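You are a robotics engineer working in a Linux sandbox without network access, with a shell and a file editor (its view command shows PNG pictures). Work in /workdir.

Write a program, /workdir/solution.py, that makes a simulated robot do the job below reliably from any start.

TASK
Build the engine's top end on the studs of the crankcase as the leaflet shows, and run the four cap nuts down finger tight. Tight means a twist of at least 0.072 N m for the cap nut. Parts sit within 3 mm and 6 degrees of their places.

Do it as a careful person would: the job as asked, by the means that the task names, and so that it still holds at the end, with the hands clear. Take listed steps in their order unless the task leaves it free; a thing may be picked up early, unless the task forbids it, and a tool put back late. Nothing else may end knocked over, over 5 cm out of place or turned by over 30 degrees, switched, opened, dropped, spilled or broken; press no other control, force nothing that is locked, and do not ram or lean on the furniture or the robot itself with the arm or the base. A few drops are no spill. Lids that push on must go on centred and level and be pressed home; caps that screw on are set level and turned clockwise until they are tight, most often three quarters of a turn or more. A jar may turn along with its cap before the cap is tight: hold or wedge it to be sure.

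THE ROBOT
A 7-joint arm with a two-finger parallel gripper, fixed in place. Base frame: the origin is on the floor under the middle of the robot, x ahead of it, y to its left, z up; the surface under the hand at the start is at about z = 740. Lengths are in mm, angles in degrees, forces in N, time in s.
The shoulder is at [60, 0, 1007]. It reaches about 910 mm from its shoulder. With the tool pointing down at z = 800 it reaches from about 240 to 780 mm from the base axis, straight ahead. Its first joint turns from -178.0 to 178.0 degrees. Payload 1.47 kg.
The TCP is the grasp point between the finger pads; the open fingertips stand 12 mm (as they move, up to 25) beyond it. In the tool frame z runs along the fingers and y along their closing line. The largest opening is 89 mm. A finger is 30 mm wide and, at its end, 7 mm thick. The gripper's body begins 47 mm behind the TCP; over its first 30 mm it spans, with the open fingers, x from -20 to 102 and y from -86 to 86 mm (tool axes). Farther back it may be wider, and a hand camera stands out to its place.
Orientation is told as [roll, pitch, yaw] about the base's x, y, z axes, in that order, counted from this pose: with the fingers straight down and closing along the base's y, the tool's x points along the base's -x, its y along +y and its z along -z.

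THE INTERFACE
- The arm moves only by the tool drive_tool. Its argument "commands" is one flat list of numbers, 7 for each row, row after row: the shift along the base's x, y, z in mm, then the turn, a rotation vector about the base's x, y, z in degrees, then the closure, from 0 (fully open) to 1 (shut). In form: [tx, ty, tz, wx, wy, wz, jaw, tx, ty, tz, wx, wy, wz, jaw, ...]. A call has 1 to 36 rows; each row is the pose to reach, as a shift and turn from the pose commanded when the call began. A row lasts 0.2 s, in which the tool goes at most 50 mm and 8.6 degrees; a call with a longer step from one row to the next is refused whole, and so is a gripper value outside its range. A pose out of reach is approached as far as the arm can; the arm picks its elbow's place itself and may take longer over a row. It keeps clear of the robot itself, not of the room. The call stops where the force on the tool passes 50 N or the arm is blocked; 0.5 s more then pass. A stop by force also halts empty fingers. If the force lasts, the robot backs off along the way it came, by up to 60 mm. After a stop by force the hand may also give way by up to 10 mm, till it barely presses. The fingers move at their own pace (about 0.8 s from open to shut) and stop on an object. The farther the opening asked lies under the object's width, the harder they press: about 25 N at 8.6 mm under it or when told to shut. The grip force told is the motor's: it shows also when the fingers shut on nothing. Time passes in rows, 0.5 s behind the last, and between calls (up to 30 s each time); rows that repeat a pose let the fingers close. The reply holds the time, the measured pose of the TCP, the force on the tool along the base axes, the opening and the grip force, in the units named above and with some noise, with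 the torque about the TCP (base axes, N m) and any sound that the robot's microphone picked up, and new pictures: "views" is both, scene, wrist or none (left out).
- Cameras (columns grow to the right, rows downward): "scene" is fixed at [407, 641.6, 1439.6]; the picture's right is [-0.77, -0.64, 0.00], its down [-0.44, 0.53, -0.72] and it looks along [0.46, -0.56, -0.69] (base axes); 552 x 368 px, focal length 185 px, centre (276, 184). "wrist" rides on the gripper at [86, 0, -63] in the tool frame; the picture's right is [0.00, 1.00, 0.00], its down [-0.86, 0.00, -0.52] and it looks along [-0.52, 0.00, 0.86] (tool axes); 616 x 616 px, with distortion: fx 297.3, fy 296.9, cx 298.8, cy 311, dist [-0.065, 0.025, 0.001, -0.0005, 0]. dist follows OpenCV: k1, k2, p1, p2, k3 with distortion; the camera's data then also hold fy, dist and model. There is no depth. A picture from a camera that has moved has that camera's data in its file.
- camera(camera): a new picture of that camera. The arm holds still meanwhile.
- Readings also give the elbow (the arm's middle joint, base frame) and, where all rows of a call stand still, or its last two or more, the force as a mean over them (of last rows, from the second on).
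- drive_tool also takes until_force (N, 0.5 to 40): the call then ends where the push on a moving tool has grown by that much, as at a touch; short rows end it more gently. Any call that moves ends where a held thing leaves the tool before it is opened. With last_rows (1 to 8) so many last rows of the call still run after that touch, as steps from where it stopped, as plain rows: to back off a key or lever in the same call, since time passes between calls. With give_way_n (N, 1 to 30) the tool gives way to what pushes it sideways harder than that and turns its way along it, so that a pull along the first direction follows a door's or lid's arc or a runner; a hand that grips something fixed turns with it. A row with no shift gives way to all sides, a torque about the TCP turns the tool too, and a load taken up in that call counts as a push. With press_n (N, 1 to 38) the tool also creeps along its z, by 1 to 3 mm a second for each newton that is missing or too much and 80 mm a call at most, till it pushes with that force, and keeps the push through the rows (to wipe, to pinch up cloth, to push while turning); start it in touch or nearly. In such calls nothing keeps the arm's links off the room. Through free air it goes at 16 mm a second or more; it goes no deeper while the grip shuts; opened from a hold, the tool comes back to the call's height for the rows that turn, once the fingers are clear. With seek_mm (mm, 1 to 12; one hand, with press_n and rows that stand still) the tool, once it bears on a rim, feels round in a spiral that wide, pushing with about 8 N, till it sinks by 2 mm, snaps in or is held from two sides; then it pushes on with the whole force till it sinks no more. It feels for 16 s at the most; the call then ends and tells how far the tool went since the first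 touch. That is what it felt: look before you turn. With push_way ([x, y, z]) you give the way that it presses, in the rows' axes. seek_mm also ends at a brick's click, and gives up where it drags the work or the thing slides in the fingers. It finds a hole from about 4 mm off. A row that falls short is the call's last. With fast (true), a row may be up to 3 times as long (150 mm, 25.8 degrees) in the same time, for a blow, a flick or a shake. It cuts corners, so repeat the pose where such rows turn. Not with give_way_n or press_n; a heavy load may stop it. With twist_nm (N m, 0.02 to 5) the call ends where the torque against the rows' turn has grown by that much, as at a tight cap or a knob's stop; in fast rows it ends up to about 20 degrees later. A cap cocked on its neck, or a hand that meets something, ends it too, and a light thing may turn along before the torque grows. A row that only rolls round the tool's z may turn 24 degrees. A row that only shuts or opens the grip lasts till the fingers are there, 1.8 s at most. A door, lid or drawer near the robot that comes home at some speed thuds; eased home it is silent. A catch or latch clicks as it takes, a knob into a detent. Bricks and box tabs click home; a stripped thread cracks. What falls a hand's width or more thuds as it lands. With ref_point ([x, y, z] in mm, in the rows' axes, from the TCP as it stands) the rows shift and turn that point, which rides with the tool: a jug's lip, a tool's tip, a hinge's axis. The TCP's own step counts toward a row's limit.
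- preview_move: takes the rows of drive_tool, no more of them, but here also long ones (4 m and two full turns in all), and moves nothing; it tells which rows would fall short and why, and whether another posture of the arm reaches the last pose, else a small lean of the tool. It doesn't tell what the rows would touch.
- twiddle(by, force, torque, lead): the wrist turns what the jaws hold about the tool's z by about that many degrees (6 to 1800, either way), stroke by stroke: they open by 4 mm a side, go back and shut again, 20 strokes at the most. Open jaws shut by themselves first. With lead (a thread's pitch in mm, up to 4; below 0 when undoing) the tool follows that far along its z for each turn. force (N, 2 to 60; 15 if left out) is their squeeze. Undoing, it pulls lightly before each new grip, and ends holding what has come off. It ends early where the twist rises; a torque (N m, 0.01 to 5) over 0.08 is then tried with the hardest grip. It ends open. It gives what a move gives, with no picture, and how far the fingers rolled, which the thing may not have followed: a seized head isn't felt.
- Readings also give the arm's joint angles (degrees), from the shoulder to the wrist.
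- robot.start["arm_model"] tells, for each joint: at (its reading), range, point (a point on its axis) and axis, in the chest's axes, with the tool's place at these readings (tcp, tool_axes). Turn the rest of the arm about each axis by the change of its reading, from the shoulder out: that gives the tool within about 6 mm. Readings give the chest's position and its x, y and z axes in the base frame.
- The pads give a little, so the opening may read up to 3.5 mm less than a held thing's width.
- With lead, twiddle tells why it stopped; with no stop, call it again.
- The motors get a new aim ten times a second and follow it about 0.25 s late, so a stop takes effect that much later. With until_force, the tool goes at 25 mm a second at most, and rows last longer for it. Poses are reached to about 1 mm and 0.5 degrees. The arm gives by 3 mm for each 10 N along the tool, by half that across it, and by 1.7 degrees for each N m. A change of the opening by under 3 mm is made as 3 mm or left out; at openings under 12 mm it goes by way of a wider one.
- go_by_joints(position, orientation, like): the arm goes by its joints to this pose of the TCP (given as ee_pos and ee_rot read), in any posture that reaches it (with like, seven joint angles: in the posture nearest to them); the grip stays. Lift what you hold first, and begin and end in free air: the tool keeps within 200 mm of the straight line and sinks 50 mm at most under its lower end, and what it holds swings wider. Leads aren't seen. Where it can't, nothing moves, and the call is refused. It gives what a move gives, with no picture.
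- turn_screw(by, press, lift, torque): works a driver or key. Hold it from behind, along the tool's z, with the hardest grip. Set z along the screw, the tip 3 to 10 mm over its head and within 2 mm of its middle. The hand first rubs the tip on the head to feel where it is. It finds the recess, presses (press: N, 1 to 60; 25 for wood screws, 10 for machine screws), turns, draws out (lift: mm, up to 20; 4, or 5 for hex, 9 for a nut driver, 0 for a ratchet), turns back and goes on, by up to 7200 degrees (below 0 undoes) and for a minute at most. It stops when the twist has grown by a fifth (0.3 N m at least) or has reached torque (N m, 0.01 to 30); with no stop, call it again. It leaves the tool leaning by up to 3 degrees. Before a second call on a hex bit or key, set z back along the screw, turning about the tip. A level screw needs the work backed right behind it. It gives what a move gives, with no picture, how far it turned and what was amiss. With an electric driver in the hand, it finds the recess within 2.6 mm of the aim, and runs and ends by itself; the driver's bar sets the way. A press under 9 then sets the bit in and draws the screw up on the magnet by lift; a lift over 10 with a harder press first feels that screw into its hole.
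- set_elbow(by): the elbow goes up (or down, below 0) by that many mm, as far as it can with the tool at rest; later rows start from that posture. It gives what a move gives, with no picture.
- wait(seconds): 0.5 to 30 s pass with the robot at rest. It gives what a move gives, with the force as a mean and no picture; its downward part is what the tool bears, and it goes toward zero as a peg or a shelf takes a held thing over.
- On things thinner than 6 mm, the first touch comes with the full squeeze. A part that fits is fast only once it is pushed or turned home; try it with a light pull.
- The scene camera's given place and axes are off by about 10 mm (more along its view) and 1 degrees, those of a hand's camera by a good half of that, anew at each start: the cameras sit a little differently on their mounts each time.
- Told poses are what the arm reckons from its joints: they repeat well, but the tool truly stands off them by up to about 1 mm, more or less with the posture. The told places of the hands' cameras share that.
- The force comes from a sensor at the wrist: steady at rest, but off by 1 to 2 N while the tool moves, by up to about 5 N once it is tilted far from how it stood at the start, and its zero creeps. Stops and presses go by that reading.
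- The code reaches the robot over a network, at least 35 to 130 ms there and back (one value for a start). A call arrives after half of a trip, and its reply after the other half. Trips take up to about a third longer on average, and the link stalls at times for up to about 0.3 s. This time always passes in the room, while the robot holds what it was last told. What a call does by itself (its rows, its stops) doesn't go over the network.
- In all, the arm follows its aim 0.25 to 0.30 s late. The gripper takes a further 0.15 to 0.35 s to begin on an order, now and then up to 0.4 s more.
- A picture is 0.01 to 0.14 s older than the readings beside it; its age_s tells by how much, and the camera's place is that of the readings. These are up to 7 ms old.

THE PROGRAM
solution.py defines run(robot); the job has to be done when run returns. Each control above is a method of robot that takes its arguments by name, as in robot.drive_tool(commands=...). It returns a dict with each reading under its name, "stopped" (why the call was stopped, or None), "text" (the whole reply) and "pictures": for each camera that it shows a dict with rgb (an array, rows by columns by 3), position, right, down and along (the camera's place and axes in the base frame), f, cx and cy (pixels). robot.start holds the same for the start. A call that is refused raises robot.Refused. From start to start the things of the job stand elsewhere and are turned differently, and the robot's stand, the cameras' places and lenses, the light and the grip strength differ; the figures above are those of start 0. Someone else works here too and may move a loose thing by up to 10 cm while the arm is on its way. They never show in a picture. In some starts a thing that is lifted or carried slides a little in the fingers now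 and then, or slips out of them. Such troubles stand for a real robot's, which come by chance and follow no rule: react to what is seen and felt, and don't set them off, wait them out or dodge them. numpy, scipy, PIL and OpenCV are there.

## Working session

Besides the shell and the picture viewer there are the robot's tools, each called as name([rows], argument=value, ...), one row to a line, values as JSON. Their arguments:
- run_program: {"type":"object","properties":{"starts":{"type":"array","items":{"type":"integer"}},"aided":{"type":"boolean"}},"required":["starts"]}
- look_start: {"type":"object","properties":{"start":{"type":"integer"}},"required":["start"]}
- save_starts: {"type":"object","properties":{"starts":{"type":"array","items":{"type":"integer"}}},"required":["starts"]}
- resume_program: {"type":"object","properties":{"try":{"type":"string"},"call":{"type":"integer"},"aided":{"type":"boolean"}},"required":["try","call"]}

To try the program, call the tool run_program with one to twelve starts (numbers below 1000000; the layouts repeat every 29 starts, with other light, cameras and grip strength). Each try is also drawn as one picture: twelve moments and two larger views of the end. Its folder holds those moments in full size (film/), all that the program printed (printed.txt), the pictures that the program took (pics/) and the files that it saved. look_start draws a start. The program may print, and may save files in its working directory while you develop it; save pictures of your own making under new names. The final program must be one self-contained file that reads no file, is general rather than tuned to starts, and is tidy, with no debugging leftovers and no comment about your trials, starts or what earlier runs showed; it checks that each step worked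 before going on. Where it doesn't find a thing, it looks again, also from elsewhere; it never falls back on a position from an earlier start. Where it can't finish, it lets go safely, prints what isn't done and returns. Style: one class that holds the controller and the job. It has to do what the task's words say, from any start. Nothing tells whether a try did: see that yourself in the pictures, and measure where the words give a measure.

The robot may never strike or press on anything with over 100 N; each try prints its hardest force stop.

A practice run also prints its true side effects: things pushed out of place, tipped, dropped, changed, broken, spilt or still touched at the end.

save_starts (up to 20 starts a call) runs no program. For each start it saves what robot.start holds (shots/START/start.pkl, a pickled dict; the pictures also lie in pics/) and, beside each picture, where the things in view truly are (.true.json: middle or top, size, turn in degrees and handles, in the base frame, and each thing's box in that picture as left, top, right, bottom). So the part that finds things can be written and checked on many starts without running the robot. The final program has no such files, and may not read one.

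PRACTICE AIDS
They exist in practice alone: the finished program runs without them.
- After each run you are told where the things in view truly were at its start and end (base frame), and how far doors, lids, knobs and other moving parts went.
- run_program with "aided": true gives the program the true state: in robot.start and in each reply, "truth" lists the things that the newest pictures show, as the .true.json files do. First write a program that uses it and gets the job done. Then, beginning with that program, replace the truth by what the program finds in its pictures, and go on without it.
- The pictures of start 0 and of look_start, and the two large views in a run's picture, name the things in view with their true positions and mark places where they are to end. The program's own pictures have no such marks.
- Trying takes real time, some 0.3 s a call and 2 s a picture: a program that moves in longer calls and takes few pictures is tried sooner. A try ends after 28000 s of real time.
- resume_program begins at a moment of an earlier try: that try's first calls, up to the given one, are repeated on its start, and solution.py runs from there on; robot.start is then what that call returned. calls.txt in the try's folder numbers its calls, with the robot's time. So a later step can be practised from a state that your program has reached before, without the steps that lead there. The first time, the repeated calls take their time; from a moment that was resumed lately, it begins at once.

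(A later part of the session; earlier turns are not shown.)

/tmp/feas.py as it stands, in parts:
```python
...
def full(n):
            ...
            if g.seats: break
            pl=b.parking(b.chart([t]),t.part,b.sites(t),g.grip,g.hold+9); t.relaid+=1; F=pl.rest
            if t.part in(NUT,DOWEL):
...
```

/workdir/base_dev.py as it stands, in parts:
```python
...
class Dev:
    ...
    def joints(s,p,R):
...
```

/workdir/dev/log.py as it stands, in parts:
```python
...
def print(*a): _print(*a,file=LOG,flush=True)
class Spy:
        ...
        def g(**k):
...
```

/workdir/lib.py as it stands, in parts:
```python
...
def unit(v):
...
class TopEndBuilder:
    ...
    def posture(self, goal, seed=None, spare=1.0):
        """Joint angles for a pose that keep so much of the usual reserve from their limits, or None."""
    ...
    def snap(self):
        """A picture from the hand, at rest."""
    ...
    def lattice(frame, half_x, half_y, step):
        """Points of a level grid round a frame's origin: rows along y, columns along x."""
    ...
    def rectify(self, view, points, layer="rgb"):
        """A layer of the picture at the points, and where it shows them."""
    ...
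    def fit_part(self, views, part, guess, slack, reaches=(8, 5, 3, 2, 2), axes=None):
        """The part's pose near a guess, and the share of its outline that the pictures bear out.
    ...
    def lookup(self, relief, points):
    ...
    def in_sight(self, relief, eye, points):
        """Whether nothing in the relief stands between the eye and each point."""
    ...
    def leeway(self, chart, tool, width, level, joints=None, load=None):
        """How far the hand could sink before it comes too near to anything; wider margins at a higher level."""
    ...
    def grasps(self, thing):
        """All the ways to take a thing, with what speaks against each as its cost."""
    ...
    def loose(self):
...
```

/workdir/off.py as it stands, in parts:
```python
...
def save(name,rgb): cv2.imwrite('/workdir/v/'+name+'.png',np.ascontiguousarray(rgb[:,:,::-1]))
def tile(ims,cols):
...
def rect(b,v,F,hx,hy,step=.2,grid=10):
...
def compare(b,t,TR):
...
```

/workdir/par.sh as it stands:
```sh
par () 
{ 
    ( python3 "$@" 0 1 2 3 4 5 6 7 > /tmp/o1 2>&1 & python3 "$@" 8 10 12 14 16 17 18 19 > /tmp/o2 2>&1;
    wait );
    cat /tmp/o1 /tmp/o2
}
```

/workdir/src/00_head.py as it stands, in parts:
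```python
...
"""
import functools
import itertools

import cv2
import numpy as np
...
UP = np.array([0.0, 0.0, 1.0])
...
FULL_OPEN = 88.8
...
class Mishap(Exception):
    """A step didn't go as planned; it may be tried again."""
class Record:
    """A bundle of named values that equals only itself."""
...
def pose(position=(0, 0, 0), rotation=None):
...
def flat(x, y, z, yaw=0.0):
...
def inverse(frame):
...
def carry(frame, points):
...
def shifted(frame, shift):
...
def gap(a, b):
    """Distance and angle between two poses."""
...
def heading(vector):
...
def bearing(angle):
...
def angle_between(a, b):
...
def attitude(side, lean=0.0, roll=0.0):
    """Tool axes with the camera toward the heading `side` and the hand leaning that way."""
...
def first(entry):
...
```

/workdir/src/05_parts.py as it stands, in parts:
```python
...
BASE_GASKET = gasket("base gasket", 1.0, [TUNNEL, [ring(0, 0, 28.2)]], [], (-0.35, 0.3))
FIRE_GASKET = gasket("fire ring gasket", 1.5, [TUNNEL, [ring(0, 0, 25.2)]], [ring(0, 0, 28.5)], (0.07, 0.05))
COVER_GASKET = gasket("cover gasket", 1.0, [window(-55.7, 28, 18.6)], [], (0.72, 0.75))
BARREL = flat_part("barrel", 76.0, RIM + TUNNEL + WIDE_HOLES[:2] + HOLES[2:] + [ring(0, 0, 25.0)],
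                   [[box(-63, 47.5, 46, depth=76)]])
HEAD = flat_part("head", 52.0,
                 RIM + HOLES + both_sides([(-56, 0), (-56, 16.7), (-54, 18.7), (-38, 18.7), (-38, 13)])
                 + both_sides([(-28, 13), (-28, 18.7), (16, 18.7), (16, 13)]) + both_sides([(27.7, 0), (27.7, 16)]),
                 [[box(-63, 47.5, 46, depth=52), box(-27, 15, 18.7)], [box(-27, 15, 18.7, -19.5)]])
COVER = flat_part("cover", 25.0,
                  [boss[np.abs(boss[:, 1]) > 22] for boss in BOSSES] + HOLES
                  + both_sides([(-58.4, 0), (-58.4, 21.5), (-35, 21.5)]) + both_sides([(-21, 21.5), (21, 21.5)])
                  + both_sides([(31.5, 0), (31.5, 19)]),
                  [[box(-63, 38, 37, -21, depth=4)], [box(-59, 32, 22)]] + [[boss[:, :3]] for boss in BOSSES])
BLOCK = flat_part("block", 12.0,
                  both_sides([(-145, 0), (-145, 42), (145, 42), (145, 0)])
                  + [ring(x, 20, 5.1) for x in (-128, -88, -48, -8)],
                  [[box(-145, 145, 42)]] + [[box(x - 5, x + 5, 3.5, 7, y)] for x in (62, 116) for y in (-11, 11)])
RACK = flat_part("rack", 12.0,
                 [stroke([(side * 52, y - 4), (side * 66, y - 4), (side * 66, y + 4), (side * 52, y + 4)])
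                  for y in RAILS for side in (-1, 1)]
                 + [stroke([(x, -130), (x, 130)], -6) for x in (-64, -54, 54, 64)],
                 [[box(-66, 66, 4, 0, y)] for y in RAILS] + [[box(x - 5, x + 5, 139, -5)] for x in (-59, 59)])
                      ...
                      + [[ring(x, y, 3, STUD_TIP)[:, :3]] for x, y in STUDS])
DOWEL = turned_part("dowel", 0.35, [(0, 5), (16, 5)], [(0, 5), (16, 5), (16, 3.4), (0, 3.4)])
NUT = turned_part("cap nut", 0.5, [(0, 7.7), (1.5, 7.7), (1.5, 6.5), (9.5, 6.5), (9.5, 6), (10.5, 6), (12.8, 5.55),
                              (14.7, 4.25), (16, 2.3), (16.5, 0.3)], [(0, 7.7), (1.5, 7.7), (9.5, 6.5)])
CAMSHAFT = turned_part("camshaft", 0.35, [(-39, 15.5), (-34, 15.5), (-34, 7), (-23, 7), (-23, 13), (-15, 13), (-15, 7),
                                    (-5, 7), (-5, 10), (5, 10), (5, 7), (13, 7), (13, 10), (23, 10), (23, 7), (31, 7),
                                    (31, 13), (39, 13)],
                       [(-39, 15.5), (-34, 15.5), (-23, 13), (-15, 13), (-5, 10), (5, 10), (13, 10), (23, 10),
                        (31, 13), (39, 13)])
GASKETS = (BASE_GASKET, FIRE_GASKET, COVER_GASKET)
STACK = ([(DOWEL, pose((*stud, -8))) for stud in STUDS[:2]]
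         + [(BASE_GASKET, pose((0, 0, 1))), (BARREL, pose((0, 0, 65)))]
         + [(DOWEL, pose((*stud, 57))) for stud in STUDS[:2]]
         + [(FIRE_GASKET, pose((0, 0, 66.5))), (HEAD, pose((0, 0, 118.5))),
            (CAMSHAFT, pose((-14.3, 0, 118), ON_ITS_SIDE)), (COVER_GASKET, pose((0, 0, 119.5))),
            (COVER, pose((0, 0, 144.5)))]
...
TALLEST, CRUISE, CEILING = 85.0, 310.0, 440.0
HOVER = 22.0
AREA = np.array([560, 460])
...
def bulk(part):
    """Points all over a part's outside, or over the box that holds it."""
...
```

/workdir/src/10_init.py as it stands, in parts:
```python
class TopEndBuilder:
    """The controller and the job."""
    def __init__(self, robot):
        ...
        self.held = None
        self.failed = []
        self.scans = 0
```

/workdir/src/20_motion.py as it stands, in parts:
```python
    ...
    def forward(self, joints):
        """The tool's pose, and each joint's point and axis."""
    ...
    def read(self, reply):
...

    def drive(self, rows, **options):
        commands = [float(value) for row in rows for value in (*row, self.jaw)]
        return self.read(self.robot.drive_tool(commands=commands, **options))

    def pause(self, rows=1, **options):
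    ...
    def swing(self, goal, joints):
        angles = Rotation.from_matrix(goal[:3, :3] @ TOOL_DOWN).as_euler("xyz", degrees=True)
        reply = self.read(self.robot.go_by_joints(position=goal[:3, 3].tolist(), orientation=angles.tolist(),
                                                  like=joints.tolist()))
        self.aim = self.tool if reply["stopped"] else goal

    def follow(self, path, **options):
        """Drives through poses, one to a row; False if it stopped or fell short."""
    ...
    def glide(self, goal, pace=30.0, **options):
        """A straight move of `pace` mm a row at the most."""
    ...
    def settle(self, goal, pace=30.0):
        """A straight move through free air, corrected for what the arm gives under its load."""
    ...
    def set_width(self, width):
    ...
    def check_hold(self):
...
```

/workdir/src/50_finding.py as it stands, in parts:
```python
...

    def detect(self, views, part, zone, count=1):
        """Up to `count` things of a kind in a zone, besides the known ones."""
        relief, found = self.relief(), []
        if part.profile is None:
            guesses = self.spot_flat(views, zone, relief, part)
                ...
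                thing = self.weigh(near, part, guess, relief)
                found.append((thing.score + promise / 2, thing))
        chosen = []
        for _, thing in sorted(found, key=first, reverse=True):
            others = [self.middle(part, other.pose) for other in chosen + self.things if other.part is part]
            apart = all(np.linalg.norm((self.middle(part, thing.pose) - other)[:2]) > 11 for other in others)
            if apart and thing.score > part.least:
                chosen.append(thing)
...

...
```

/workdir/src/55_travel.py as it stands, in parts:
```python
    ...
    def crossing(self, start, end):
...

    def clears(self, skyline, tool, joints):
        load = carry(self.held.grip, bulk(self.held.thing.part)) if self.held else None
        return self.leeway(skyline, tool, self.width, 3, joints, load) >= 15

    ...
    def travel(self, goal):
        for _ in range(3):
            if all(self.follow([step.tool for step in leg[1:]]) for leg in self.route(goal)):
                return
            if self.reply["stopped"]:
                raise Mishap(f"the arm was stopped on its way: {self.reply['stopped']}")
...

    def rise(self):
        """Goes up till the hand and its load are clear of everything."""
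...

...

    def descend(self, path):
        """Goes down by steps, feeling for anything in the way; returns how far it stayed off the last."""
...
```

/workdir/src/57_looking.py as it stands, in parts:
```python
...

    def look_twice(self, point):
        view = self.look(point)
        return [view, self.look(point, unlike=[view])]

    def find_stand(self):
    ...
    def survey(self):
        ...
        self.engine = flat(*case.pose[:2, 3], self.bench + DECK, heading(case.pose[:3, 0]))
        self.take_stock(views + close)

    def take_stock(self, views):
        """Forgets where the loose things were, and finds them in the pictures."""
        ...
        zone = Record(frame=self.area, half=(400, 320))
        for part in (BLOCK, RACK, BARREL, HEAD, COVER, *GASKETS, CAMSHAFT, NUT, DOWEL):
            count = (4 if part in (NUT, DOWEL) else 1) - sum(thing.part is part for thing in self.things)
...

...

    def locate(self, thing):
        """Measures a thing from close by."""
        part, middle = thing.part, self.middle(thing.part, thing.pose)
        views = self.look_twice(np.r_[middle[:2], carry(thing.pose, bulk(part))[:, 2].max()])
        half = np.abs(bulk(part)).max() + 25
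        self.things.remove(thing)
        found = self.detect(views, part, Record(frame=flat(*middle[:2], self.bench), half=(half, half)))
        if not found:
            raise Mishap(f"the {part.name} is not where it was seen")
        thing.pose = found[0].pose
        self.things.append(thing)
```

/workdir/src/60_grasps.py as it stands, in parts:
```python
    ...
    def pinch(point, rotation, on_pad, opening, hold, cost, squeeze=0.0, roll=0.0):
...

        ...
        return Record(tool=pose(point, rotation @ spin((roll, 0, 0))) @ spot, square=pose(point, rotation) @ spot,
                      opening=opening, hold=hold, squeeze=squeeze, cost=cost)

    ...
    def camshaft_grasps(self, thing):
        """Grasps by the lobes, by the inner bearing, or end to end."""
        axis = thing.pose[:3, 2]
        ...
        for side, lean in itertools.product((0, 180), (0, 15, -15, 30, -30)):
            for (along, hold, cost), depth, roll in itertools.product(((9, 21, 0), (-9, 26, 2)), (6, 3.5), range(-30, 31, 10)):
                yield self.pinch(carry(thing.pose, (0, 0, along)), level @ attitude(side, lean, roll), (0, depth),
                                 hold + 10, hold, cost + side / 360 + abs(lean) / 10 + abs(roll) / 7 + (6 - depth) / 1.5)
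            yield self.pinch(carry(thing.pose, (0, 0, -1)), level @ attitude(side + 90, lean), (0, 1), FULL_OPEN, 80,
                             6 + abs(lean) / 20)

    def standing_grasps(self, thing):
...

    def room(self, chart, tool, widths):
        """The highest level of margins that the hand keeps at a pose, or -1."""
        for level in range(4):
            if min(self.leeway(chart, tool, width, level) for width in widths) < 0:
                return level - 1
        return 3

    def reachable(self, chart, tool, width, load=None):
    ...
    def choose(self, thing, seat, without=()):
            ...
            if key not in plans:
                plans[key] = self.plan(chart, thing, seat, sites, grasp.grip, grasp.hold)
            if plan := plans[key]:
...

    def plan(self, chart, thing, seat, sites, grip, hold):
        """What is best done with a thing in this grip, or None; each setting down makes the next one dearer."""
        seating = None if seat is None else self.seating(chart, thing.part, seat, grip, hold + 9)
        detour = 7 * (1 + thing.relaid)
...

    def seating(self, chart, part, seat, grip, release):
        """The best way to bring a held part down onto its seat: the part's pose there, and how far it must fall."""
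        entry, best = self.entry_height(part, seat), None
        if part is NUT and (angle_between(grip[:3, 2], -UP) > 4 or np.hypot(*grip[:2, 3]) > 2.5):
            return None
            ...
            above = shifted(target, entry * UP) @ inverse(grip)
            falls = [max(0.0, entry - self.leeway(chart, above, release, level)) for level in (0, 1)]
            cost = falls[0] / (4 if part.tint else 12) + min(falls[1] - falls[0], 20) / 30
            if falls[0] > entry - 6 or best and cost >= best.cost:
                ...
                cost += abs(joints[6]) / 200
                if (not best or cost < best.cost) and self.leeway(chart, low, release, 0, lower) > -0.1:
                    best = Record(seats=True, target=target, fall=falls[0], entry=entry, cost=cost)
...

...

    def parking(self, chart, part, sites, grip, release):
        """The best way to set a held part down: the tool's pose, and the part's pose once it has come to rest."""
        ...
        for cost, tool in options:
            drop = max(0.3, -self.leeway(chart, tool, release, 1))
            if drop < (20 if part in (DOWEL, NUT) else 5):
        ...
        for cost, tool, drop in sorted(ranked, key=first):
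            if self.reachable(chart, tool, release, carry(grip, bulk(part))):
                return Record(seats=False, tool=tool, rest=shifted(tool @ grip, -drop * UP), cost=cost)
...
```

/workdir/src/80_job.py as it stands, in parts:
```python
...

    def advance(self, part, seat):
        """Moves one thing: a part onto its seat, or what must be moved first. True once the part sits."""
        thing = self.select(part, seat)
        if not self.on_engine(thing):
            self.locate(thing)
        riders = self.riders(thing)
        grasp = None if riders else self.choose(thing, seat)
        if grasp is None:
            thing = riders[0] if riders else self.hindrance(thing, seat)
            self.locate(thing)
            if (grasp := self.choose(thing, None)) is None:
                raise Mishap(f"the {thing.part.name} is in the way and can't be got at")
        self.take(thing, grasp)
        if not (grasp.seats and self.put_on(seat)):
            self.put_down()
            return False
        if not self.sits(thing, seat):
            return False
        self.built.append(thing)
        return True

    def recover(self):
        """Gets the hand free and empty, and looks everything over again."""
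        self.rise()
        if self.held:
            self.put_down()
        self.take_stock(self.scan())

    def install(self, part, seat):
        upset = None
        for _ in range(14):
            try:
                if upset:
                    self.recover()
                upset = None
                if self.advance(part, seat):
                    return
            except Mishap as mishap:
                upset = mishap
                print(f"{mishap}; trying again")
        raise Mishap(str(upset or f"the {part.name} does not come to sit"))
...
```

View /workdir/v/m.png

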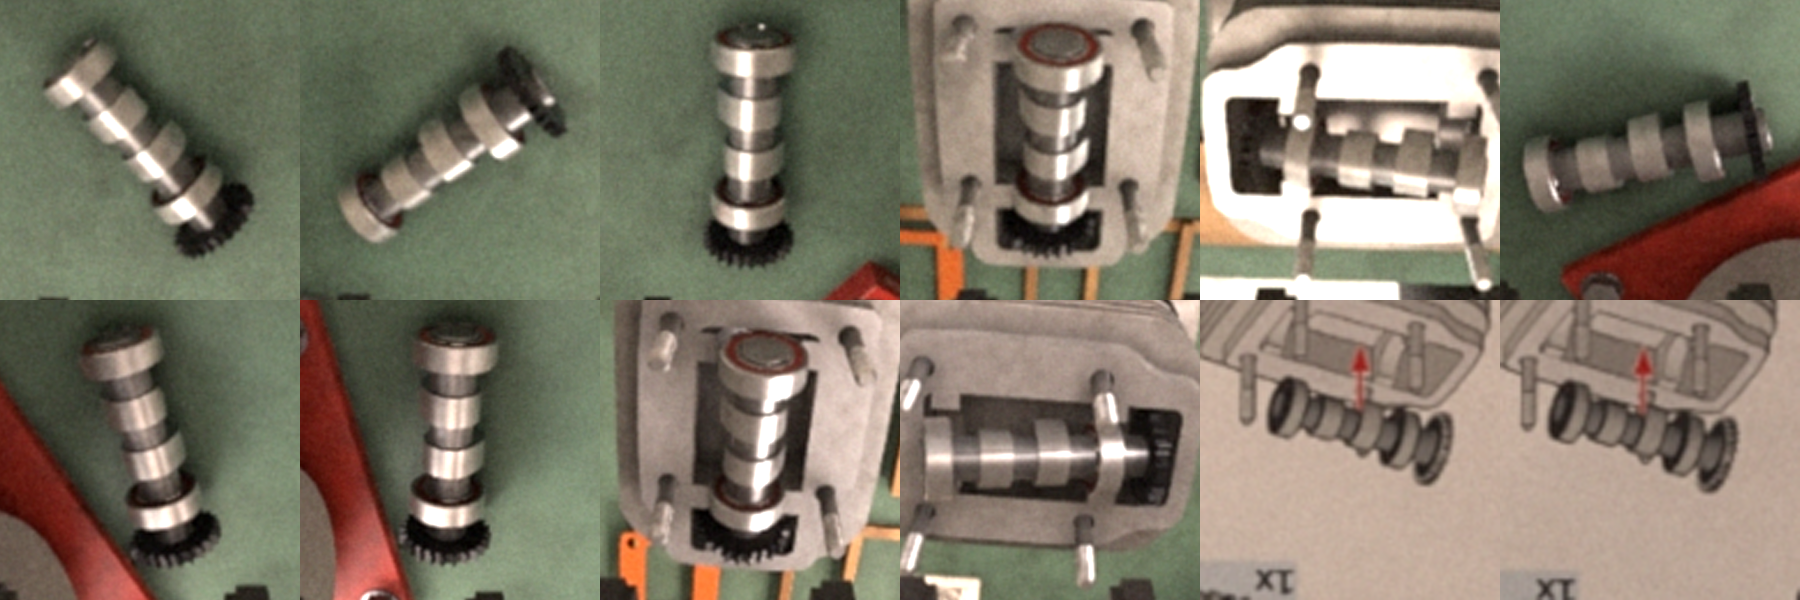

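```bash
cd /workdir; python3 - <<'E'
import re
def sub(f,a,b,n=1):
    s=open('src/'+f).read(); assert s.count(a)>=1,(f,a); open('src/'+f,'w').write(s.replace(a,b) if n==0 else s.replace(a,b,n))
# refusals
sub('20_motion.py','''    def drive(self, rows, **options):
        commands = [float(value) for row in rows for value in (*row, self.jaw)]
        return self.read(self.robot.drive_tool(commands=commands, **options))
''','''    def call(self, control, **arguments):
        try:
            return self.read(getattr(self.robot, control)(**arguments))
        except self.robot.Refused as refusal:
            self.aim = self.tool
            raise Mishap(f"a move was refused: {refusal}") from None

    def drive(self, rows, **options):
        return self.call("drive_tool", commands=[float(value) for row in rows for value in (*row, self.jaw)], **options)
''')
sub('20_motion.py','''        reply = self.read(self.robot.go_by_joints(position=goal[:3, 3].tolist(), orientation=angles.tolist(),
                                                  like=joints.tolist()))
        self.aim = self.tool if reply["stopped"] else goal
''','''        reply = self.call("go_by_joints", position=goal[:3, 3].tolist(), orientation=angles.tolist(), like=joints.tolist())
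        self.aim = self.tool if reply["stopped"] else goal
        self.check_hold()
''')
# posture
sub('55_travel.py','''            if all(self.follow([step.tool for step in leg[1:]]) for leg in self.route(goal)):
                return
''','''            up, across, down = self.route(goal)
            if all(self.follow([step.tool for step in leg[1:]]) for leg in (up, across)):
                self.raise_elbow(down[0].joints)
                if self.follow([step.tool for step in down[1:]]):
                    return
''')
sub('55_travel.py','''    def rise(self):''','''    def raise_elbow(self, joints):
        """Brings the arm back to the planned posture, if its elbow has strayed on the way."""
        if np.linalg.norm(self.forward(joints)[1][3] - self.forward(self.joints)[1][3]) > 30:
            skyline = self.skyline()
            way = self.crossing(Record(tool=self.aim, joints=self.joints), Record(tool=self.aim, joints=joints))
            if all(self.clears(skyline, step.tool, step.joints, 0) for step in way):
                self.swing(self.aim, joints)

    def rise(self):''')
sub('55_travel.py','def clears(self, skyline, tool, joints):','def clears(self, skyline, tool, joints, least=15):')
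sub('55_travel.py','joints, load) >= 15','joints, load) >= least')
# looking
sub('57_looking.py','''    def look_twice(self, point):
        view = self.look(point)
        return [view, self.look(point, unlike=[view])]
''','''    def look_round(self, part, frame, count):
        """Pairs of pictures of a part; each pair has one from a new side."""
        point = np.r_[self.middle(part, frame)[:2], carry(frame, bulk(part))[:, 2].max()]
        views = [self.look(point)]
        for _ in range(count):
            views.append(self.look(point, unlike=views))
            yield views[-2:]
''')
s=open('src/57_looking.py').read(); k=s.index('    def locate(')
s=s[:k]+'''    def locate(self, thing):
        """Measures a thing from close by."""
        part, middle = thing.part, self.middle(thing.part, thing.pose)
        zone = Record(frame=flat(*middle[:2], self.bench), half=[np.abs(bulk(part)).max() + 25] * 2)
        for views in self.look_round(part, thing.pose, 2):
            if found := self.detect(views, part, zone, anew=thing):
                thing.pose = found[0].pose
                return
        self.vacant.append(middle)
        raise Mishap(f"the {part.name} is not where it was seen")

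    def confirm(self, thing):
        """A last look from between the fingers."""
        seen = self.weigh([self.snap()], thing.part, thing.pose, self.relief([thing]))
        moved = self.middle(thing.part, seen.pose) - self.middle(thing.part, thing.pose)
        if seen.score < 0.5 * thing.part.least or np.linalg.norm(moved[:2]) > 5:
            raise Mishap(f"the {thing.part.name} has been moved")

    def sits(self, thing, seat):
        """Measures a thing that was let go on the engine; True if it is on its seat."""
        part = thing.part
        for views in self.look_round(part, seat, 4):
            score, frame = self.find_fitted(views, part, seat)
            if score > part.least:
                off = self.middle(part, frame) - self.middle(part, seat)
                home = np.hypot(*off[:2]) < 3 and off[2] < 2.3 and angle_between(frame[:3, 2], seat[:3, 2]) < 4.5
                thing.pose = seat if home else frame
                return home
        self.things.remove(thing)
        raise Mishap(f"the {part.name} is not seen on the engine")
'''
open('src/57_looking.py','w').write(s)
# finding
sub('50_finding.py','''    def detect(self, views, part, zone, count=1):
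        """Up to `count` things of a kind in a zone, besides the known ones."""
        relief, found = self.relief(), []
''','''    def find_fitted(self, views, part, seat):
        """The score and pose of a part that is on its seat or has stuck over it."""
        entry = self.entry_height(part, seat)
        if part is NUT:
            nut = self.weigh_nut(views, seat, np.full_like(self.ground, seat[2, 3]))
            return nut.score, nut.pose
        if part is DOWEL:
            frames = [shifted(seat, lift * UP) for lift in np.arange(-2, entry)]
            return max(((self.rim_glint(views, frame), frame) for frame in frames), key=first)
        lifts = (0, 6, 12) if part is CAMSHAFT else np.arange(0, entry, 7)
        fits = [self.fit_part(views, part, shifted(seat, lift * UP), (2, 2, 4, 5, 5, 3)) for lift in lifts]
        return max(((share, frame) for frame, share in fits), key=first)

    def rim_glint(self, views, frame):
        """How clearly the bright rim of a dowel shows round a stud."""
        results = []
        for view in views:
            side = heading(carry(inverse(frame), view.eye[:3, 3]))
            arc = np.array([bearing(side + turn) for turn in range(-100, 101, 20)])
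            rim, wall, stud = (self.rectify(view, carry(frame, radius * arc + (DOWEL.height + z) * UP), "light")[0]
                               for radius, z in ((4.3, -1), (5, -4.5), (3, 2.5)))
            results.append(5 * np.clip(rim - np.maximum(wall, stud), -0.1, 0.3).mean())
        return np.mean(results)

    def detect(self, views, part, zone, count=1, anew=None):
        """Up to `count` things of a kind in a zone, besides the known ones; one of those may be sought anew."""
        relief, found = self.relief([anew]), []
''')
sub('50_finding.py','''                found.append((thing.score + promise / 2, thing))
''','''                doubts = sum(np.linalg.norm(place - self.middle(part, thing.pose)) < 10 for place in self.vacant)
                found.append((thing.score + promise / 2 - 0.3 * doubts, thing))
''')
sub('50_finding.py','''            others = [self.middle(part, other.pose) for other in chosen + self.things if other.part is part]
''','''            others = [self.middle(part, other.pose) for other in chosen + self.things
                      if other.part is part and other is not anew]
''')
sub('10_init.py','''        self.failed = []
''','''        self.failed = []
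        self.vacant = []
''')
# grasps
sub('60_grasps.py','''        """Grasps by the lobes, by the inner bearing, or end to end."""''','''        """Grasps end to end, by the lobes, or by the inner bearing."""''')
sub('60_grasps.py','''            for (along, hold, cost), depth, roll in itertools.product(((9, 21, 0), (-9, 26, 2)), (6, 3.5), range(-30, 31, 10)):''',
'''            yield self.pinch(carry(thing.pose, (0, 0, -1)), level @ attitude(side + 90, lean), (0, 3), FULL_OPEN, 80,
                             abs(lean) / 10)
            for (along, hold, cost), depth, roll in itertools.product(((9, 21, 4), (-9, 26, 6)), (6, 3.5), range(-30, 31, 10)):''')
sub('60_grasps.py','''            yield self.pinch(carry(thing.pose, (0, 0, -1)), level @ attitude(side + 90, lean), (0, 1), FULL_OPEN, 80,
                             6 + abs(lean) / 20)
''','')
sub('60_grasps.py','''    def room(self, chart, tool, widths):
        """The highest level of margins that the hand keeps at a pose, or -1."""
        for level in range(4):
            if min(self.leeway(chart, tool, width, level) for width in widths) < 0:
                return level - 1
        return 3
''','''    def play(self, chart, tool, widths, level):
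        """The hand's leeway while its fingers go from one opening to another."""
        return min(self.leeway(chart, tool, width, level) for width in widths)

    def room(self, chart, tool, widths):
        """The highest level of margins that the hand keeps at a pose, or -1."""
        return next((level - 1 for level in range(4) if self.play(chart, tool, widths, level) < 0), 3)
''')
sub('60_grasps.py','sites, grasp.grip, grasp.hold)','sites, grasp.grip, grasp.widths)')
sub('60_grasps.py','opening=opening, hold=hold, squeeze=squeeze, cost=cost)','opening=opening, hold=hold, widths=(hold, min(hold + 9, FULL_OPEN)), squeeze=squeeze, cost=cost)')
sub('60_grasps.py','def plan(self, chart, thing, seat, sites, grip, hold):','def plan(self, chart, thing, seat, sites, grip, widths):')
sub('60_grasps.py','grip, hold + 9)','grip, widths)',0)
sub('60_grasps.py','def seating(self, chart, part, seat, grip, release):','def seating(self, chart, part, seat, grip, widths):')
sub('60_grasps.py','''        entry, best = self.entry_height(part, seat), None
''','''        entry, least, best = self.entry_height(part, seat), DOWEL_FALL * (part is DOWEL), None
''')
sub('60_grasps.py','max(0.0, entry - self.leeway(chart, above, release, level))','max(least, entry - self.play(chart, above, widths, level))')
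sub('60_grasps.py','cost = falls[0] / (4 if','cost = (falls[0] - least) / (4 if')
sub('60_grasps.py','self.leeway(chart, low, release, 0, lower)','self.leeway(chart, low, widths[1], 0, lower)')
sub('60_grasps.py','def parking(self, chart, part, sites, grip, release):','def parking(self, chart, part, sites, grip, widths):')
sub('60_grasps.py','-self.leeway(chart, tool, release, 1))','-self.play(chart, tool, widths, 1))')
sub('60_grasps.py','self.reachable(chart, tool, release, carry','self.reachable(chart, tool, widths[1], carry')
sub('05_parts.py','HOVER = 22.0','HOVER, DOWEL_FALL = 22.0, 26.0\nNUT_TWIST, NUT_TRAVEL = 0.12, 6.0')
sub('05_parts.py','''DOWEL = turned_part''','''DOWEL = turned_part''')
E
cat > src/70_handling.py <<'E'

    # ------------------------------------------------------------------ handling

    def take(self, thing, grasp):
        name = thing.part.name
        self.set_width(grasp.opening)
        path = self.approach(grasp.tool)
        self.failed.append(grasp.tool)
        if self.lower_by_steps(path[:-1]) and not self.on_engine(thing):
            self.confirm(thing)
        if self.close_in(grasp.tool) > 2.5:
            raise Mishap(f"something is in the fingers' way to the {name}")
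        self.set_width(grasp.squeeze)
        least = max(grasp.hold - 5, grasp.squeeze + 1.2)
        if not least < self.width < grasp.hold + 7:
            self.set_width(grasp.opening)
            raise Mishap(f"the fingers did not get the {name}")
        self.things.remove(thing)
        self.held = Record(thing=thing, grip=grasp.grip, least=least, widths=grasp.widths)
        if not self.rise():
            self.let_go(self.tool @ grasp.grip)
            raise Mishap(f"the {name} does not come free")
        self.failed.pop()

    def let_go(self, frame):
        """Opens the fingers and leaves the thing, which is taken to be at that pose."""
        held, self.held = self.held, None
        self.set_width(held.widths[1])
        held.thing.pose = frame
        self.things.append(held.thing)
        self.rise()

    def inspect(self):
        """Measures how the held thing sits in the fingers; of a slim one, too little shows."""
        held, part = self.held, self.held.thing.part
        if part.profile is not None and self.width < 40:
            return
        view, fits = self.snap(), []
        for start in [np.zeros(3)] + [6 * bearing(angle)[[0, 2, 1]] for angle in range(0, 360, 60)]:
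            frame, share = self.fit_part([view], part, self.tool @ shifted(held.grip, start), (3, 1, 3, 3, 5, 4),
                                         (10, 6, 4, 2, 2), self.tool)
            fits.append((share - 0.06 * start.any(), inverse(self.tool) @ frame))
        share, grip = max(fits, key=first)
        if share > 0.45 and (part in CASTINGS or gap(grip, held.grip)[0] > 2.5):
            held.grip = grip

    def put_down(self):
        """Sets the held thing down at a free place."""
        held, thing = self.held, self.held.thing
        plan = self.parking(self.chart(), thing.part, self.sites(thing), held.grip, held.widths)
        if plan is None:
            raise Mishap(f"there is no place to set the {thing.part.name} down")
        self.lower_by_steps(self.approach(plan.tool)[:-1])
        if self.close_in(plan.tool) > 12:
            raise Mishap(f"the place for the {thing.part.name} is not free")
        thing.relaid += 1
        self.let_go(plan.rest)

    def put_on(self, seat):
        """Brings the held part down the studs; False if it sits in the fingers so that this can't be done."""
        held = self.held
        part, chart = held.thing.part, self.chart()
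        for measured in (False, True):
            plan = self.seating(chart, part, seat, held.grip, held.widths)
            if plan is None:
                return False
            goal = plan.target @ inverse(held.grip)
            self.travel(shifted(goal, (plan.entry + HOVER) * UP))
            if not measured:
                self.inspect()
        self.settle(shifted(goal, (plan.entry + 8) * UP), 10)
        if part is NUT:
            self.start_nut(shifted(goal, plan.entry * UP))
            self.run_down(seat)
        else:
            self.lower(goal[2, 3] + plan.fall)
            if self.tool[2, 3] > goal[2, 3] + max(plan.fall + 10, plan.entry - 20):
                raise Mishap(f"the {part.name} does not go onto the studs")
        self.let_go(seat)
        return True

    def lower(self, height):
        """Takes the tool down to a height; where the held part bears on a rim, feels for the way in."""
        for _ in range(3):
            if self.glide(shifted(self.aim, (height - self.aim[2, 3]) * UP), 5, until_force=5):
                break
            if self.tool[2, 3] > height + 2:
                self.feel()
            if self.tool[2, 3] < height + 2:
                break

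    def feel(self):
        self.pause(3, press_n=9, seek_mm=3, push_way=[0, 0, -1])
        self.aim = self.tool
        self.check_hold()

    def start_nut(self, entry):
        """Sets the held nut on its stud's tip."""
        self.glide(shifted(entry, -3.5 * UP), 1, until_force=4)
        if self.tool[2, 3] > entry[2, 3] - 1.2:
            self.feel()
        off = self.tool[:3, 3] - entry[:3, 3]
        if off[2] > -1.2 or np.hypot(*off[:2]) > 2.5:
            raise Mishap("the cap nut does not find its stud")

    def turn_nut(self, by):
        """Turns the nut between the fingers; returns why that stopped, if it did."""
        axis = self.aim
        stopped = self.call("twiddle", by=by, force=15, torque=NUT_TWIST * (1 if by > 0 else 2),
                            lead=np.sign(by).item())["stopped"]
        self.aim, self.jaw = self.tool, 1 - self.width / FULL_OPEN if self.width > 17 else 1.0
        if not stopped:
            self.settle(shifted(axis, (self.tool[2, 3] - axis[2, 3]) * UP), 5)
        return stopped

    def run_down(self, seat):
        """Turns the nut until it is tight. One that binds high up is undone, and one that doesn't take is lifted off."""
        start = self.tool[2, 3]
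        for _ in range(7):
            stopped = self.turn_nut(720)
            if self.tool[2, 3] < start - NUT_TRAVEL - 3 or stopped and self.tool[2, 3] > start - NUT_TRAVEL / 2:
                break
            if stopped and self.tight(stopped):
                return
        self.turn_nut(-min(1800, 360 * (start - self.tool[2, 3] + 1)))
        self.set_width(0)
        self.check_hold()
        raise Mishap("the cap nut does not run down")

    @staticmethod
    def tight(stopped):
        twist = re.search(r"([\d.]+) N m", stopped)
        return "torque asked for" in stopped or bool(twist) and float(twist[1]) > 0.8 * NUT_TWIST
E
python3 - <<'E'
def sub(f,a,b,n=1):
    s=open('/workdir/src/'+f).read(); assert s.count(a)>=1,(f,a); open('/workdir/src/'+f,'w').write(s.replace(a,b) if n==0 else s.replace(a,b,n))
sub('00_head.py','import itertools\n','import itertools\nimport re\n')
sub('05_parts.py','GASKETS = (BASE_GASKET, FIRE_GASKET, COVER_GASKET)\n','GASKETS, CASTINGS = (BASE_GASKET, FIRE_GASKET, COVER_GASKET), (BARREL, HEAD, COVER)\n')
sub('57_looking.py','(BLOCK, RACK, BARREL, HEAD, COVER, *GASKETS,','(BLOCK, RACK, *CASTINGS, *GASKETS,')
s=open('/workdir/src/55_travel.py').read(); k=s.index('    def descend(')
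s=s[:k]+'''    def lower_by_steps(self, path):
        """Goes down, feeling for anything in the way."""
        if not self.follow(path, until_force=7):
            raise Mishap("something is in the hand's way down")
        self.settle(self.aim)

    def close_in(self, goal):
        """The last, slow step down; returns how far the tool stayed off."""
        if self.glide(goal, 5, until_force=6):
            self.settle(goal)
        return gap(self.tool, goal)[0]
'''
open('/workdir/src/55_travel.py','w').write(s)
sub('70_handling.py','''        if self.lower_by_steps(path[:-1]) and not self.on_engine(thing):
''','''        self.lower_by_steps(path[:-1])
        if not self.on_engine(thing):
''')
s=open('/workdir/src/80_job.py').read(); k=s.index('    def advance(')
s=s[:k]+'''    def advance(self, part, seat):
        """Moves one thing: a part onto its seat, or what must be moved first. True once the part sits."""
        thing = self.select(part, seat)
        if not self.on_engine(thing):
            self.locate(thing)
        riders = self.riders(thing)
        grasp = None if riders else self.choose(thing, seat)
        if grasp is None:
            thing = riders[0] if riders else self.hindrance(thing, seat)
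            self.locate(thing)
            if (grasp := self.choose(thing, None)) is None:
                raise Mishap(f"the {thing.part.name} is in the way and can't be got at")
        self.take(thing, grasp)
        if not (grasp.seats and self.put_on(seat)):
            self.put_down()
            return False
        if not self.sits(thing, seat):
            print(f"the {part.name} has stuck over its seat; trying again")
            return False
        self.built.append(thing)
        return True

    def free_hand(self):
        self.rise()
        if self.held:
            self.put_down()

    def recover(self):
        """Gets the hand free and empty, and looks everything over again."""
        try:
            self.free_hand()
        finally:
            self.take_stock(self.scan())

    def persist(self, step, remedy, tries):
        """Repeats a step until it returns True, with the remedy after each mishap."""
        upset = None
        for _ in range(tries):
            try:
                if upset:
                    remedy()
                upset = None
                if step():
                    return
            except Mishap as mishap:
                upset = mishap
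                print(f"{mishap}; trying again")
        raise Mishap(str(upset or "the part does not come to sit"))

    def install(self, part, seat):
        self.persist(lambda: self.advance(part, seat), self.recover, 14)

    def work(self):
        try:
            self.persist(self.survey, lambda: None, 3)
            for part, seat in STACK:
                self.install(part, self.engine @ seat)
            print("The top end is built and its four cap nuts are tight.")
        except Mishap as mishap:
            left = ", ".join(part.name for part, _ in STACK[max(len(self.built) - 1, 0):])
            print(f"Stopped: {mishap}. Not fitted: {left}.")
            if self.engine is not None:
                with contextlib.suppress(Mishap):
                    self.free_hand()


def run(robot):
    TopEndBuilder(robot).work()
'''
open('/workdir/src/80_job.py','w').write(s)
sub('00_head.py','import functools\n','import contextlib\nimport functools\n')
sub('57_looking.py','''        self.take_stock(views + close)
''','''        self.take_stock(views + close)
        return True
''')
E
sed -i 's/g.grip,g.hold+9)/g.grip,g.widths)/' /tmp/feas.py; ./mk.sh; . ./par.sh; time par /tmp/feas.py
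```

```text
 0 r465| dl36/3.6 dl-30/3.6 bt35/3.5 bl0/3.7 dl-12/1.3 dl0/1.9 ft35/3.4 hd0/0.6 ct-0/1.5 ct-0/1.7 cr0/0.6 ct0/0.0 ct12/7.6P0 ct0/0.0 ct-12/7.6P0 ct0/0.0 ct24/9.4P0 ct0/0.0 57s
 1 r493| dl36/3.5 dl-40/3.7 bt35/3.6 bl0/3.5 dl0/1.1 [dowel r404 the dowel can't be got at] ft-45/3.3 hd0/0.4 ct0/0.4 ct-0/1.8 cr10/1.8 ct0/0.0 ct30/16.6P98 ct15/17.4P20 ct0/0.0 [cap nut r470 the cap nut can't be got at] [cap nut r561 the cap nut can't be got at] 28s
 2 r524| dl36/3.6 dl30/3.7 bt35/3.5 bl0/3.7 dl0/1.1 [dowel r419 the dowel can't be got at] ft-0/8.4 hd-0/0.6 ct0/0.5 ct-45/9.7 cr-0/0.6 ct0/0.0 ct12/7.6P0 ct0/0.0 ct-24/11.2P0 ct0/0.0 [cap nut r798 the cap nut can't be got at] 30s
 3 r493| dl36/3.5 dl36/3.7 R ct0/7.0P0 bt35/3.5 bl0/3.7 dl0/0.7 dl12/1.3 R ct0/7.0P0 R ct0/7.0P0 ft-0/8.4 hd0/0.5 ct0/1.9 ct0/2.0 cr0/0.5 ct0/0.1 ct0/0.1 ct0/0.1 ct12/7.6P0 ct0/0.1 44s
 4 r473| dl36/3.4 dl-30/3.5 R ct15/9.7P bt39/3.8 bl-1/3.6 dl0/0.8 dl0/1.1 ft-44/3.4 hd-0/0.5 ct0/1.1 ct-0/1.8 cr-0/0.5 ct35/15.4P20 ct0/0.1 ct-35/16.1P98 ct15/17.4P20 ct0/0.0 [cap nut r259 the cap nut can't be got at] [cap nut r413 the cap nut can't be got at] 35s
 5 r580| dl36/3.7 dl36/3.6 R ct6/11.5P bt-45/4.0 bl0/3.8 dl0/0.7 dl-50/4.7 R ct-24/8.2P0 ft39/22.3 hd0/0.7 ct0/0.6 ct-45/9.8 cr0/0.7 ct0/0.2 ct0/0.1 ct-24/8.2P0 ct0/0.2 [cap nut r670 the cap nut can't be got at] 34s
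 6 r546| dl24/4.0 dl-40/3.6 bt35/3.7 bl0/3.4 dl0/0.7 dl0/0.8 ft39/3.0 hd0/1.1 ct7/4.9 ct0/1.7 cr20r14/9.1 ct0/0.0 ct-12/7.6P0 ct0/0.0 ct12/7.6P0 ct0/0.0 ct15/14.8P98 ct15/17.8P20 ct0/0.0 42s
 7 r432| dl30/3.5 dl-40/3.7 bt35/3.5 bl-0/3.7 dl0/0.7 dl-12/2.5 R ct0/7.0P0 ft35/3.4 hd0/0.5 ct0/1.0 ct-0/1.8 cr-10/2.4 ct0/0.1 ct12/7.6P0 ct0/0.1 ct12/7.6P0 ct0/0.1 ct36/10.0P0 ct0/0.0 46s
 8 r472| dl36/3.5 dl-30/3.5 bt35/3.5 bl0/3.6 dl0/0.7 dl0/0.7 R ct0/7.0P0 ft38/2.9 hd-0/0.5 ct-0r7/0.8 ct0/1.8 cr0/0.5 ct0/0.2 ct12/7.6P0 ct0/0.1 ct0/14.1P20 ct0/0.0 [cap nut r628 the cap nut can't be got at] 45s
10 r487| dl36/3.5 dl-40/3.7 bt-45/4.2 bl0/3.6 dl0/0.7 dl12/1.3 ft0/8.5 hd0/0.4 ct0/3.5 R ct0/7.0P0 ct0/1.9 cr0/0.4 ct0/0.1 ct0/0.5 [cap nut r399 the cap nut can't be got at] [cap nut r408 the cap nut can't be got at] 32s
12 r565| dl0/6.0 dl-40/3.6 bt35/3.7 bl0/3.4 dl-12/1.4 dl-40/4.1 ft-45/3.3 hd-0/0.3 ct0r-7/0.9 ct0/1.7 [cover r790 the cover can't be got at] ct0/3.0 ct12/7.6P0 ct0/0.0 ct24/8.6P0 ct0/0.1 [cap nut r540 the cap nut can't be got at] 36s
14 r580| dl-30/3.7 dl-30/3.7 bt-45/4.0 bl1/3.8 dl0/1.1 dl12/1.8 ft39/22.3 hd-0/0.7 ct0/0.6 ct-45/9.8 cr0/0.7 ct0/0.4 ct-50/9.9P0 ct0/0.1 ct-55/15.1P10 ct0/0.1 [cap nut r395 the cap nut can't be got at] 26s
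16 r473| dl30/3.5 dl36/3.7 R [cap nut r366 stuck] bl0/3.6 dl12/1.3 dl12/1.6 ft-45/3.4 hd-0/0.5 ct-15/4.6 ct-0/1.8 cr-0/0.5 ct0/0.0 ct0/0.2 [cap nut r616 the cap nut can't be got at] [cap nut r366 the cap nut can't be got at] 23s
17 r596| dl0/5.9 dl-30/3.9 R ct0/7.0P0 bt35/3.7 bl-1/3.5 dl0/1.1 dl30/3.8 ft-45/3.3 hd0r8/3.5 ct0/0.9 R ct0/7.0P0 ct0/1.7 cr20r14/9.2 ct0/0.0 ct0/0.0 ct-12/7.6P0 ct0/0.1 [cap nut r535 the cap nut can't be got at] 38s
18 r604| dl12/6.9 dl-40/3.8 bt35/3.7 bl-10/5.0 dl-50/6.1 [dowel r605 the dowel can't be got at] R ct0/7.0P0 ft-45/3.3 hd-20/3.2 [camshaft r595 the camshaft can't be got at] ct-0/1.7 cr-20r8/6.7 ct0/0.0 ct0/0.0 ct0/0.0 ct12/10.6P0 ct0/0.0 27s
19 r589| dl-30/4.1 dl-40/4.2 bt-45/4.1 bl0/3.7 dl0/0.7 dl-24/2.4 ft-0/8.4 hd-0/0.6 ct16/6.9 ct-46/9.7 cr0/0.6 ct0/0.0 ct0/1.3 ct12/7.6P0 ct0/0.1 ct-24/8.6P0 ct0/0.1 44s
real	5m18.681s
user	9m43.707s
sys	0m2.426s
```

```bash
cd /workdir; cat > /tmp/why.py <<'E'
from feas import *
def stage(n,part):
    b=full(n)
    for p,seat in STACK:
        if p is part: return b,b.engine@seat
        if p is DOWEL and part is not DOWEL: T=[t for t in b.loose() if t.part is p][:1]
        else: T=[t for t in b.loose() if t.part is p][:1]
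        for t in T: t.pose=b.engine@seat; b.built.append(t)
def diag(b,t,seat):
    d,q=compare(b,t,b.TR); part=t.part
    chart=b.chart([t]); G=list(b.grasps(t)); sites=b.sites(t)
    lee=np.array([b.play(chart,g.tool,(g.opening,g.hold),0) for g in G]); ok=[g for g,l in zip(G,lee) if l>=0]
    po=[g for g in ok if b.posture(g.tool) is not None]
    arm=[b.leeway(chart,g.tool,g.opening,0,b.posture(g.tool)) for g in po]
    re=[g for g in po[::max(1,len(po)//12)] if b.reachable(chart,g.tool,g.opening)]
    pl=[g for g in re[:4] if b.plan(chart,t,seat,sites,inverse(g.square)@t.pose,g.widths)]
    print('  ',part.name,carry(inverse(b.area),b.middle(part,t.pose)),'tilt %.0f'%angle_between(t.pose[:3,2],UP),'| err',d,q['tilt'],'| best lee %.1f room %d post %d armlee %.0f reach %d plan %d sites %d'%(lee.max(),len(ok),len(po),max(arm,default=-99),len(re),len(pl),len(sites)),flush=True)
C={1:[(DOWEL,404),(NUT,470),(NUT,561)],2:[(DOWEL,419),(NUT,798)],4:[(NUT,259),(NUT,413)],5:[(NUT,670)],8:[(NUT,628)],10:[(NUT,399),(NUT,408)],12:[(COVER,790),(NUT,540)],14:[(NUT,395)],16:[(NUT,616),(NUT,366)],17:[(NUT,535)],18:[(DOWEL,605),(CAMSHAFT,595)]}
if __name__=='__main__':
  for n in map(int,sys.argv[1:]):
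    for part,r in C.get(n,[]):
        b,seat=stage(n,part) if part is not DOWEL else (full(n),None)
        t=min((t for t in b.loose() if t.part is part),key=lambda t:abs(np.linalg.norm((t.pose[:3,3]-b.shoulder)[:2])-r))
        print(n,r,end=''); diag(b,t,seat)
E
. ./par.sh; cd /tmp; time par /tmp/why.py
```

```text
1 404   dowel [-44.4 -82.2   8.1] tilt 0 | err [-1.  -0.4  0.1] 0 | best lee -12.6 room 0 post 0 armlee -99 reach 0 plan 0 sites 4
1 470   cap nut [ 63.5 -48.3  16.5] tilt 0 | err [-0.8  0.1  0.5] 0 | best lee -70.7 room 0 post 0 armlee -99 reach 0 plan 0 sites 4
1 561   cap nut [-293.7   59.9    6.8] tilt 98 | err [-1.1  1.2 -1.2] 0 | best lee -4.2 room 0 post 0 armlee -99 reach 0 plan 0 sites 4
2 419   dowel [ 47.4 -93.    8.3] tilt 0 | err [0.3 0.3 0.3] 0 | best lee -4.8 room 0 post 0 armlee -99 reach 0 plan 0 sites 4
2 798   cap nut [-326.6  119.9    8.5] tilt 0 | err [0.4 1.2 0.5] 0 | best lee -2.1 room 0 post 0 armlee -99 reach 0 plan 0 sites 4
4 259   cap nut [  82.8 -209.     8.2] tilt 0 | err [ 2.  -0.8  0.2] 0 | best lee 0.7 room 6 post 0 armlee -99 reach 0 plan 0 sites 4
4 413   cap nut [-93.5 -87.2   6.8] tilt 98 | err [ 1.8 -0.5  0.8] 100 | best lee -0.1 room 0 post 0 armlee -99 reach 0 plan 0 sites 4
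5 670   cap nut [-150.7  -20.6    6.8] tilt 98 | err [ 0.4  0.7 -0.2] 95 | best lee 3.3 room 18 post 6 armlee 1 reach 0 plan 0 sites 4
8 628   cap nut [-186.9  120.4    6.8] tilt 98 | err [ 0.4 -1.1  0.8] 100 | best lee -0.2 room 0 post 0 armlee -99 reach 0 plan 0 sites 4
10 399   cap nut [ 30.3 -93.6   8.2] tilt 0 | err [-0.9  0.1  0.2] 0 | best lee 0.7 room 19 post 0 armlee -99 reach 0 plan 0 sites 4
10 408   cap nut [-194.9 -138.5    6.8] tilt 98 | err [-1.   0.5 -5.2] 0 | best lee -9.7 room 0 post 0 armlee -99 reach 0 plan 0 sites 4
12 790   cover [147.9 175.3  25.3] tilt 0 | err [-0.1  0.4  0.9] 0 | best lee 7.5 room 70 post 12 armlee -26 reach 0 plan 0 sites 2
12 540   cap nut [-274.5   80.3    6.8] tilt 98 | err [-0.7  0.   0.8] 100 | best lee -9.5 room 0 post 0 armlee -99 reach 0 plan 0 sites 4
14 395   cap nut [ 157.5 -117.7    6.8] tilt 98 | err [0.3 0.5 0.8] 101 | best lee -5.0 room 0 post 0 armlee -99 reach 0 plan 0 sites 3
16 616   cap nut [-265.8   65.9    6.8] tilt 98 | err [ 0.2 -1.1  0.8] 101 | best lee -10.8 room 0 post 0 armlee -99 reach 0 plan 0 sites 4
16 366   cap nut [-223.7 -186.9   13.1] tilt 98 | err [ 2.9  1.6 -6.9] 0 | best lee -3.3 room 0 post 0 armlee -99 reach 0 plan 0 sites 4
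17 535   cap nut [ 146.3 -194.2    6.8] tilt 98 | err [-0.5 -0.6 -0.2] 95 | best lee -6.3 room 0 post 0 armlee -99 reach 0 plan 0 sites 3
18 605   dowel [-78.6  46.   16.2] tilt 1 | err [-0.5 -0.4  0.2] 0 | best lee -75.6 room 0 post 0 armlee -99 reach 0 plan 0 sites 4
18 595   camshaft [ 83.5 -94.   15.1] tilt 93 | err [ 0.2 -0.   0.1] 28 | best lee -0.6 room 0 post 0 armlee -99 reach 0 plan 0 sites 4
real	0m6.476s
user	0m10.067s
sys	0m1.438s
```

```bash
cd /workdir; cat > /tmp/a.py <<'E'
from why import *
ims=[]
for n in C:
    for part,r in C[n]:
        b=full(n); t=min((t for t in b.loose() if t.part is part),key=lambda t:abs(np.linalg.norm((t.pose[:3,3]-b.shoulder)[:2])-r))
        P=b.middle(part,t.pose); rel=b.relief([t])
        V=[v for v in b.V if b.rectify(v,P[None])[1][0]]
        v=max(V,key=lambda v:unit(v.eye[:3,3]-P)[2]*2+b.in_sight(rel,v.eye[:3,3],P+8*UP)-np.linalg.norm(v.eye[:3,3]-P)/500)
        h=100 if part in(COVER,CAMSHAFT) else 60
        F=pose(P,b.area[:3,:3]); im=np.clip(rect(b,v,F,h,h,h/130,0)*1.3,0,255).astype(np.uint8).copy()
        H=b.lookup(rel,b.lattice(F,h,h,h/130))[::-1]; e=(np.abs(np.diff(H,axis=0,prepend=H[:1]))+np.abs(np.diff(H,axis=1,prepend=H[:,:1])))>2.5
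        im[e]=(im[e]*.4+np.array((0,255,255))*.6).astype(np.uint8)
        d=b.area[:3,:3].T@unit((b.shoulder-P)*(1,1,0)); cv2.arrowedLine(im,(235,235),(int(235+22*d[0]),int(235-22*d[1])),(255,255,0),1,tipLength=.3)
        cv2.putText(im,'%d r%d'%(n,r),(3,14),0,.5,(255,255,255)); ims.append(im)
save('m',tile(ims,7))
E
cd /tmp; python3 a.py
```

```text
(no output)
```

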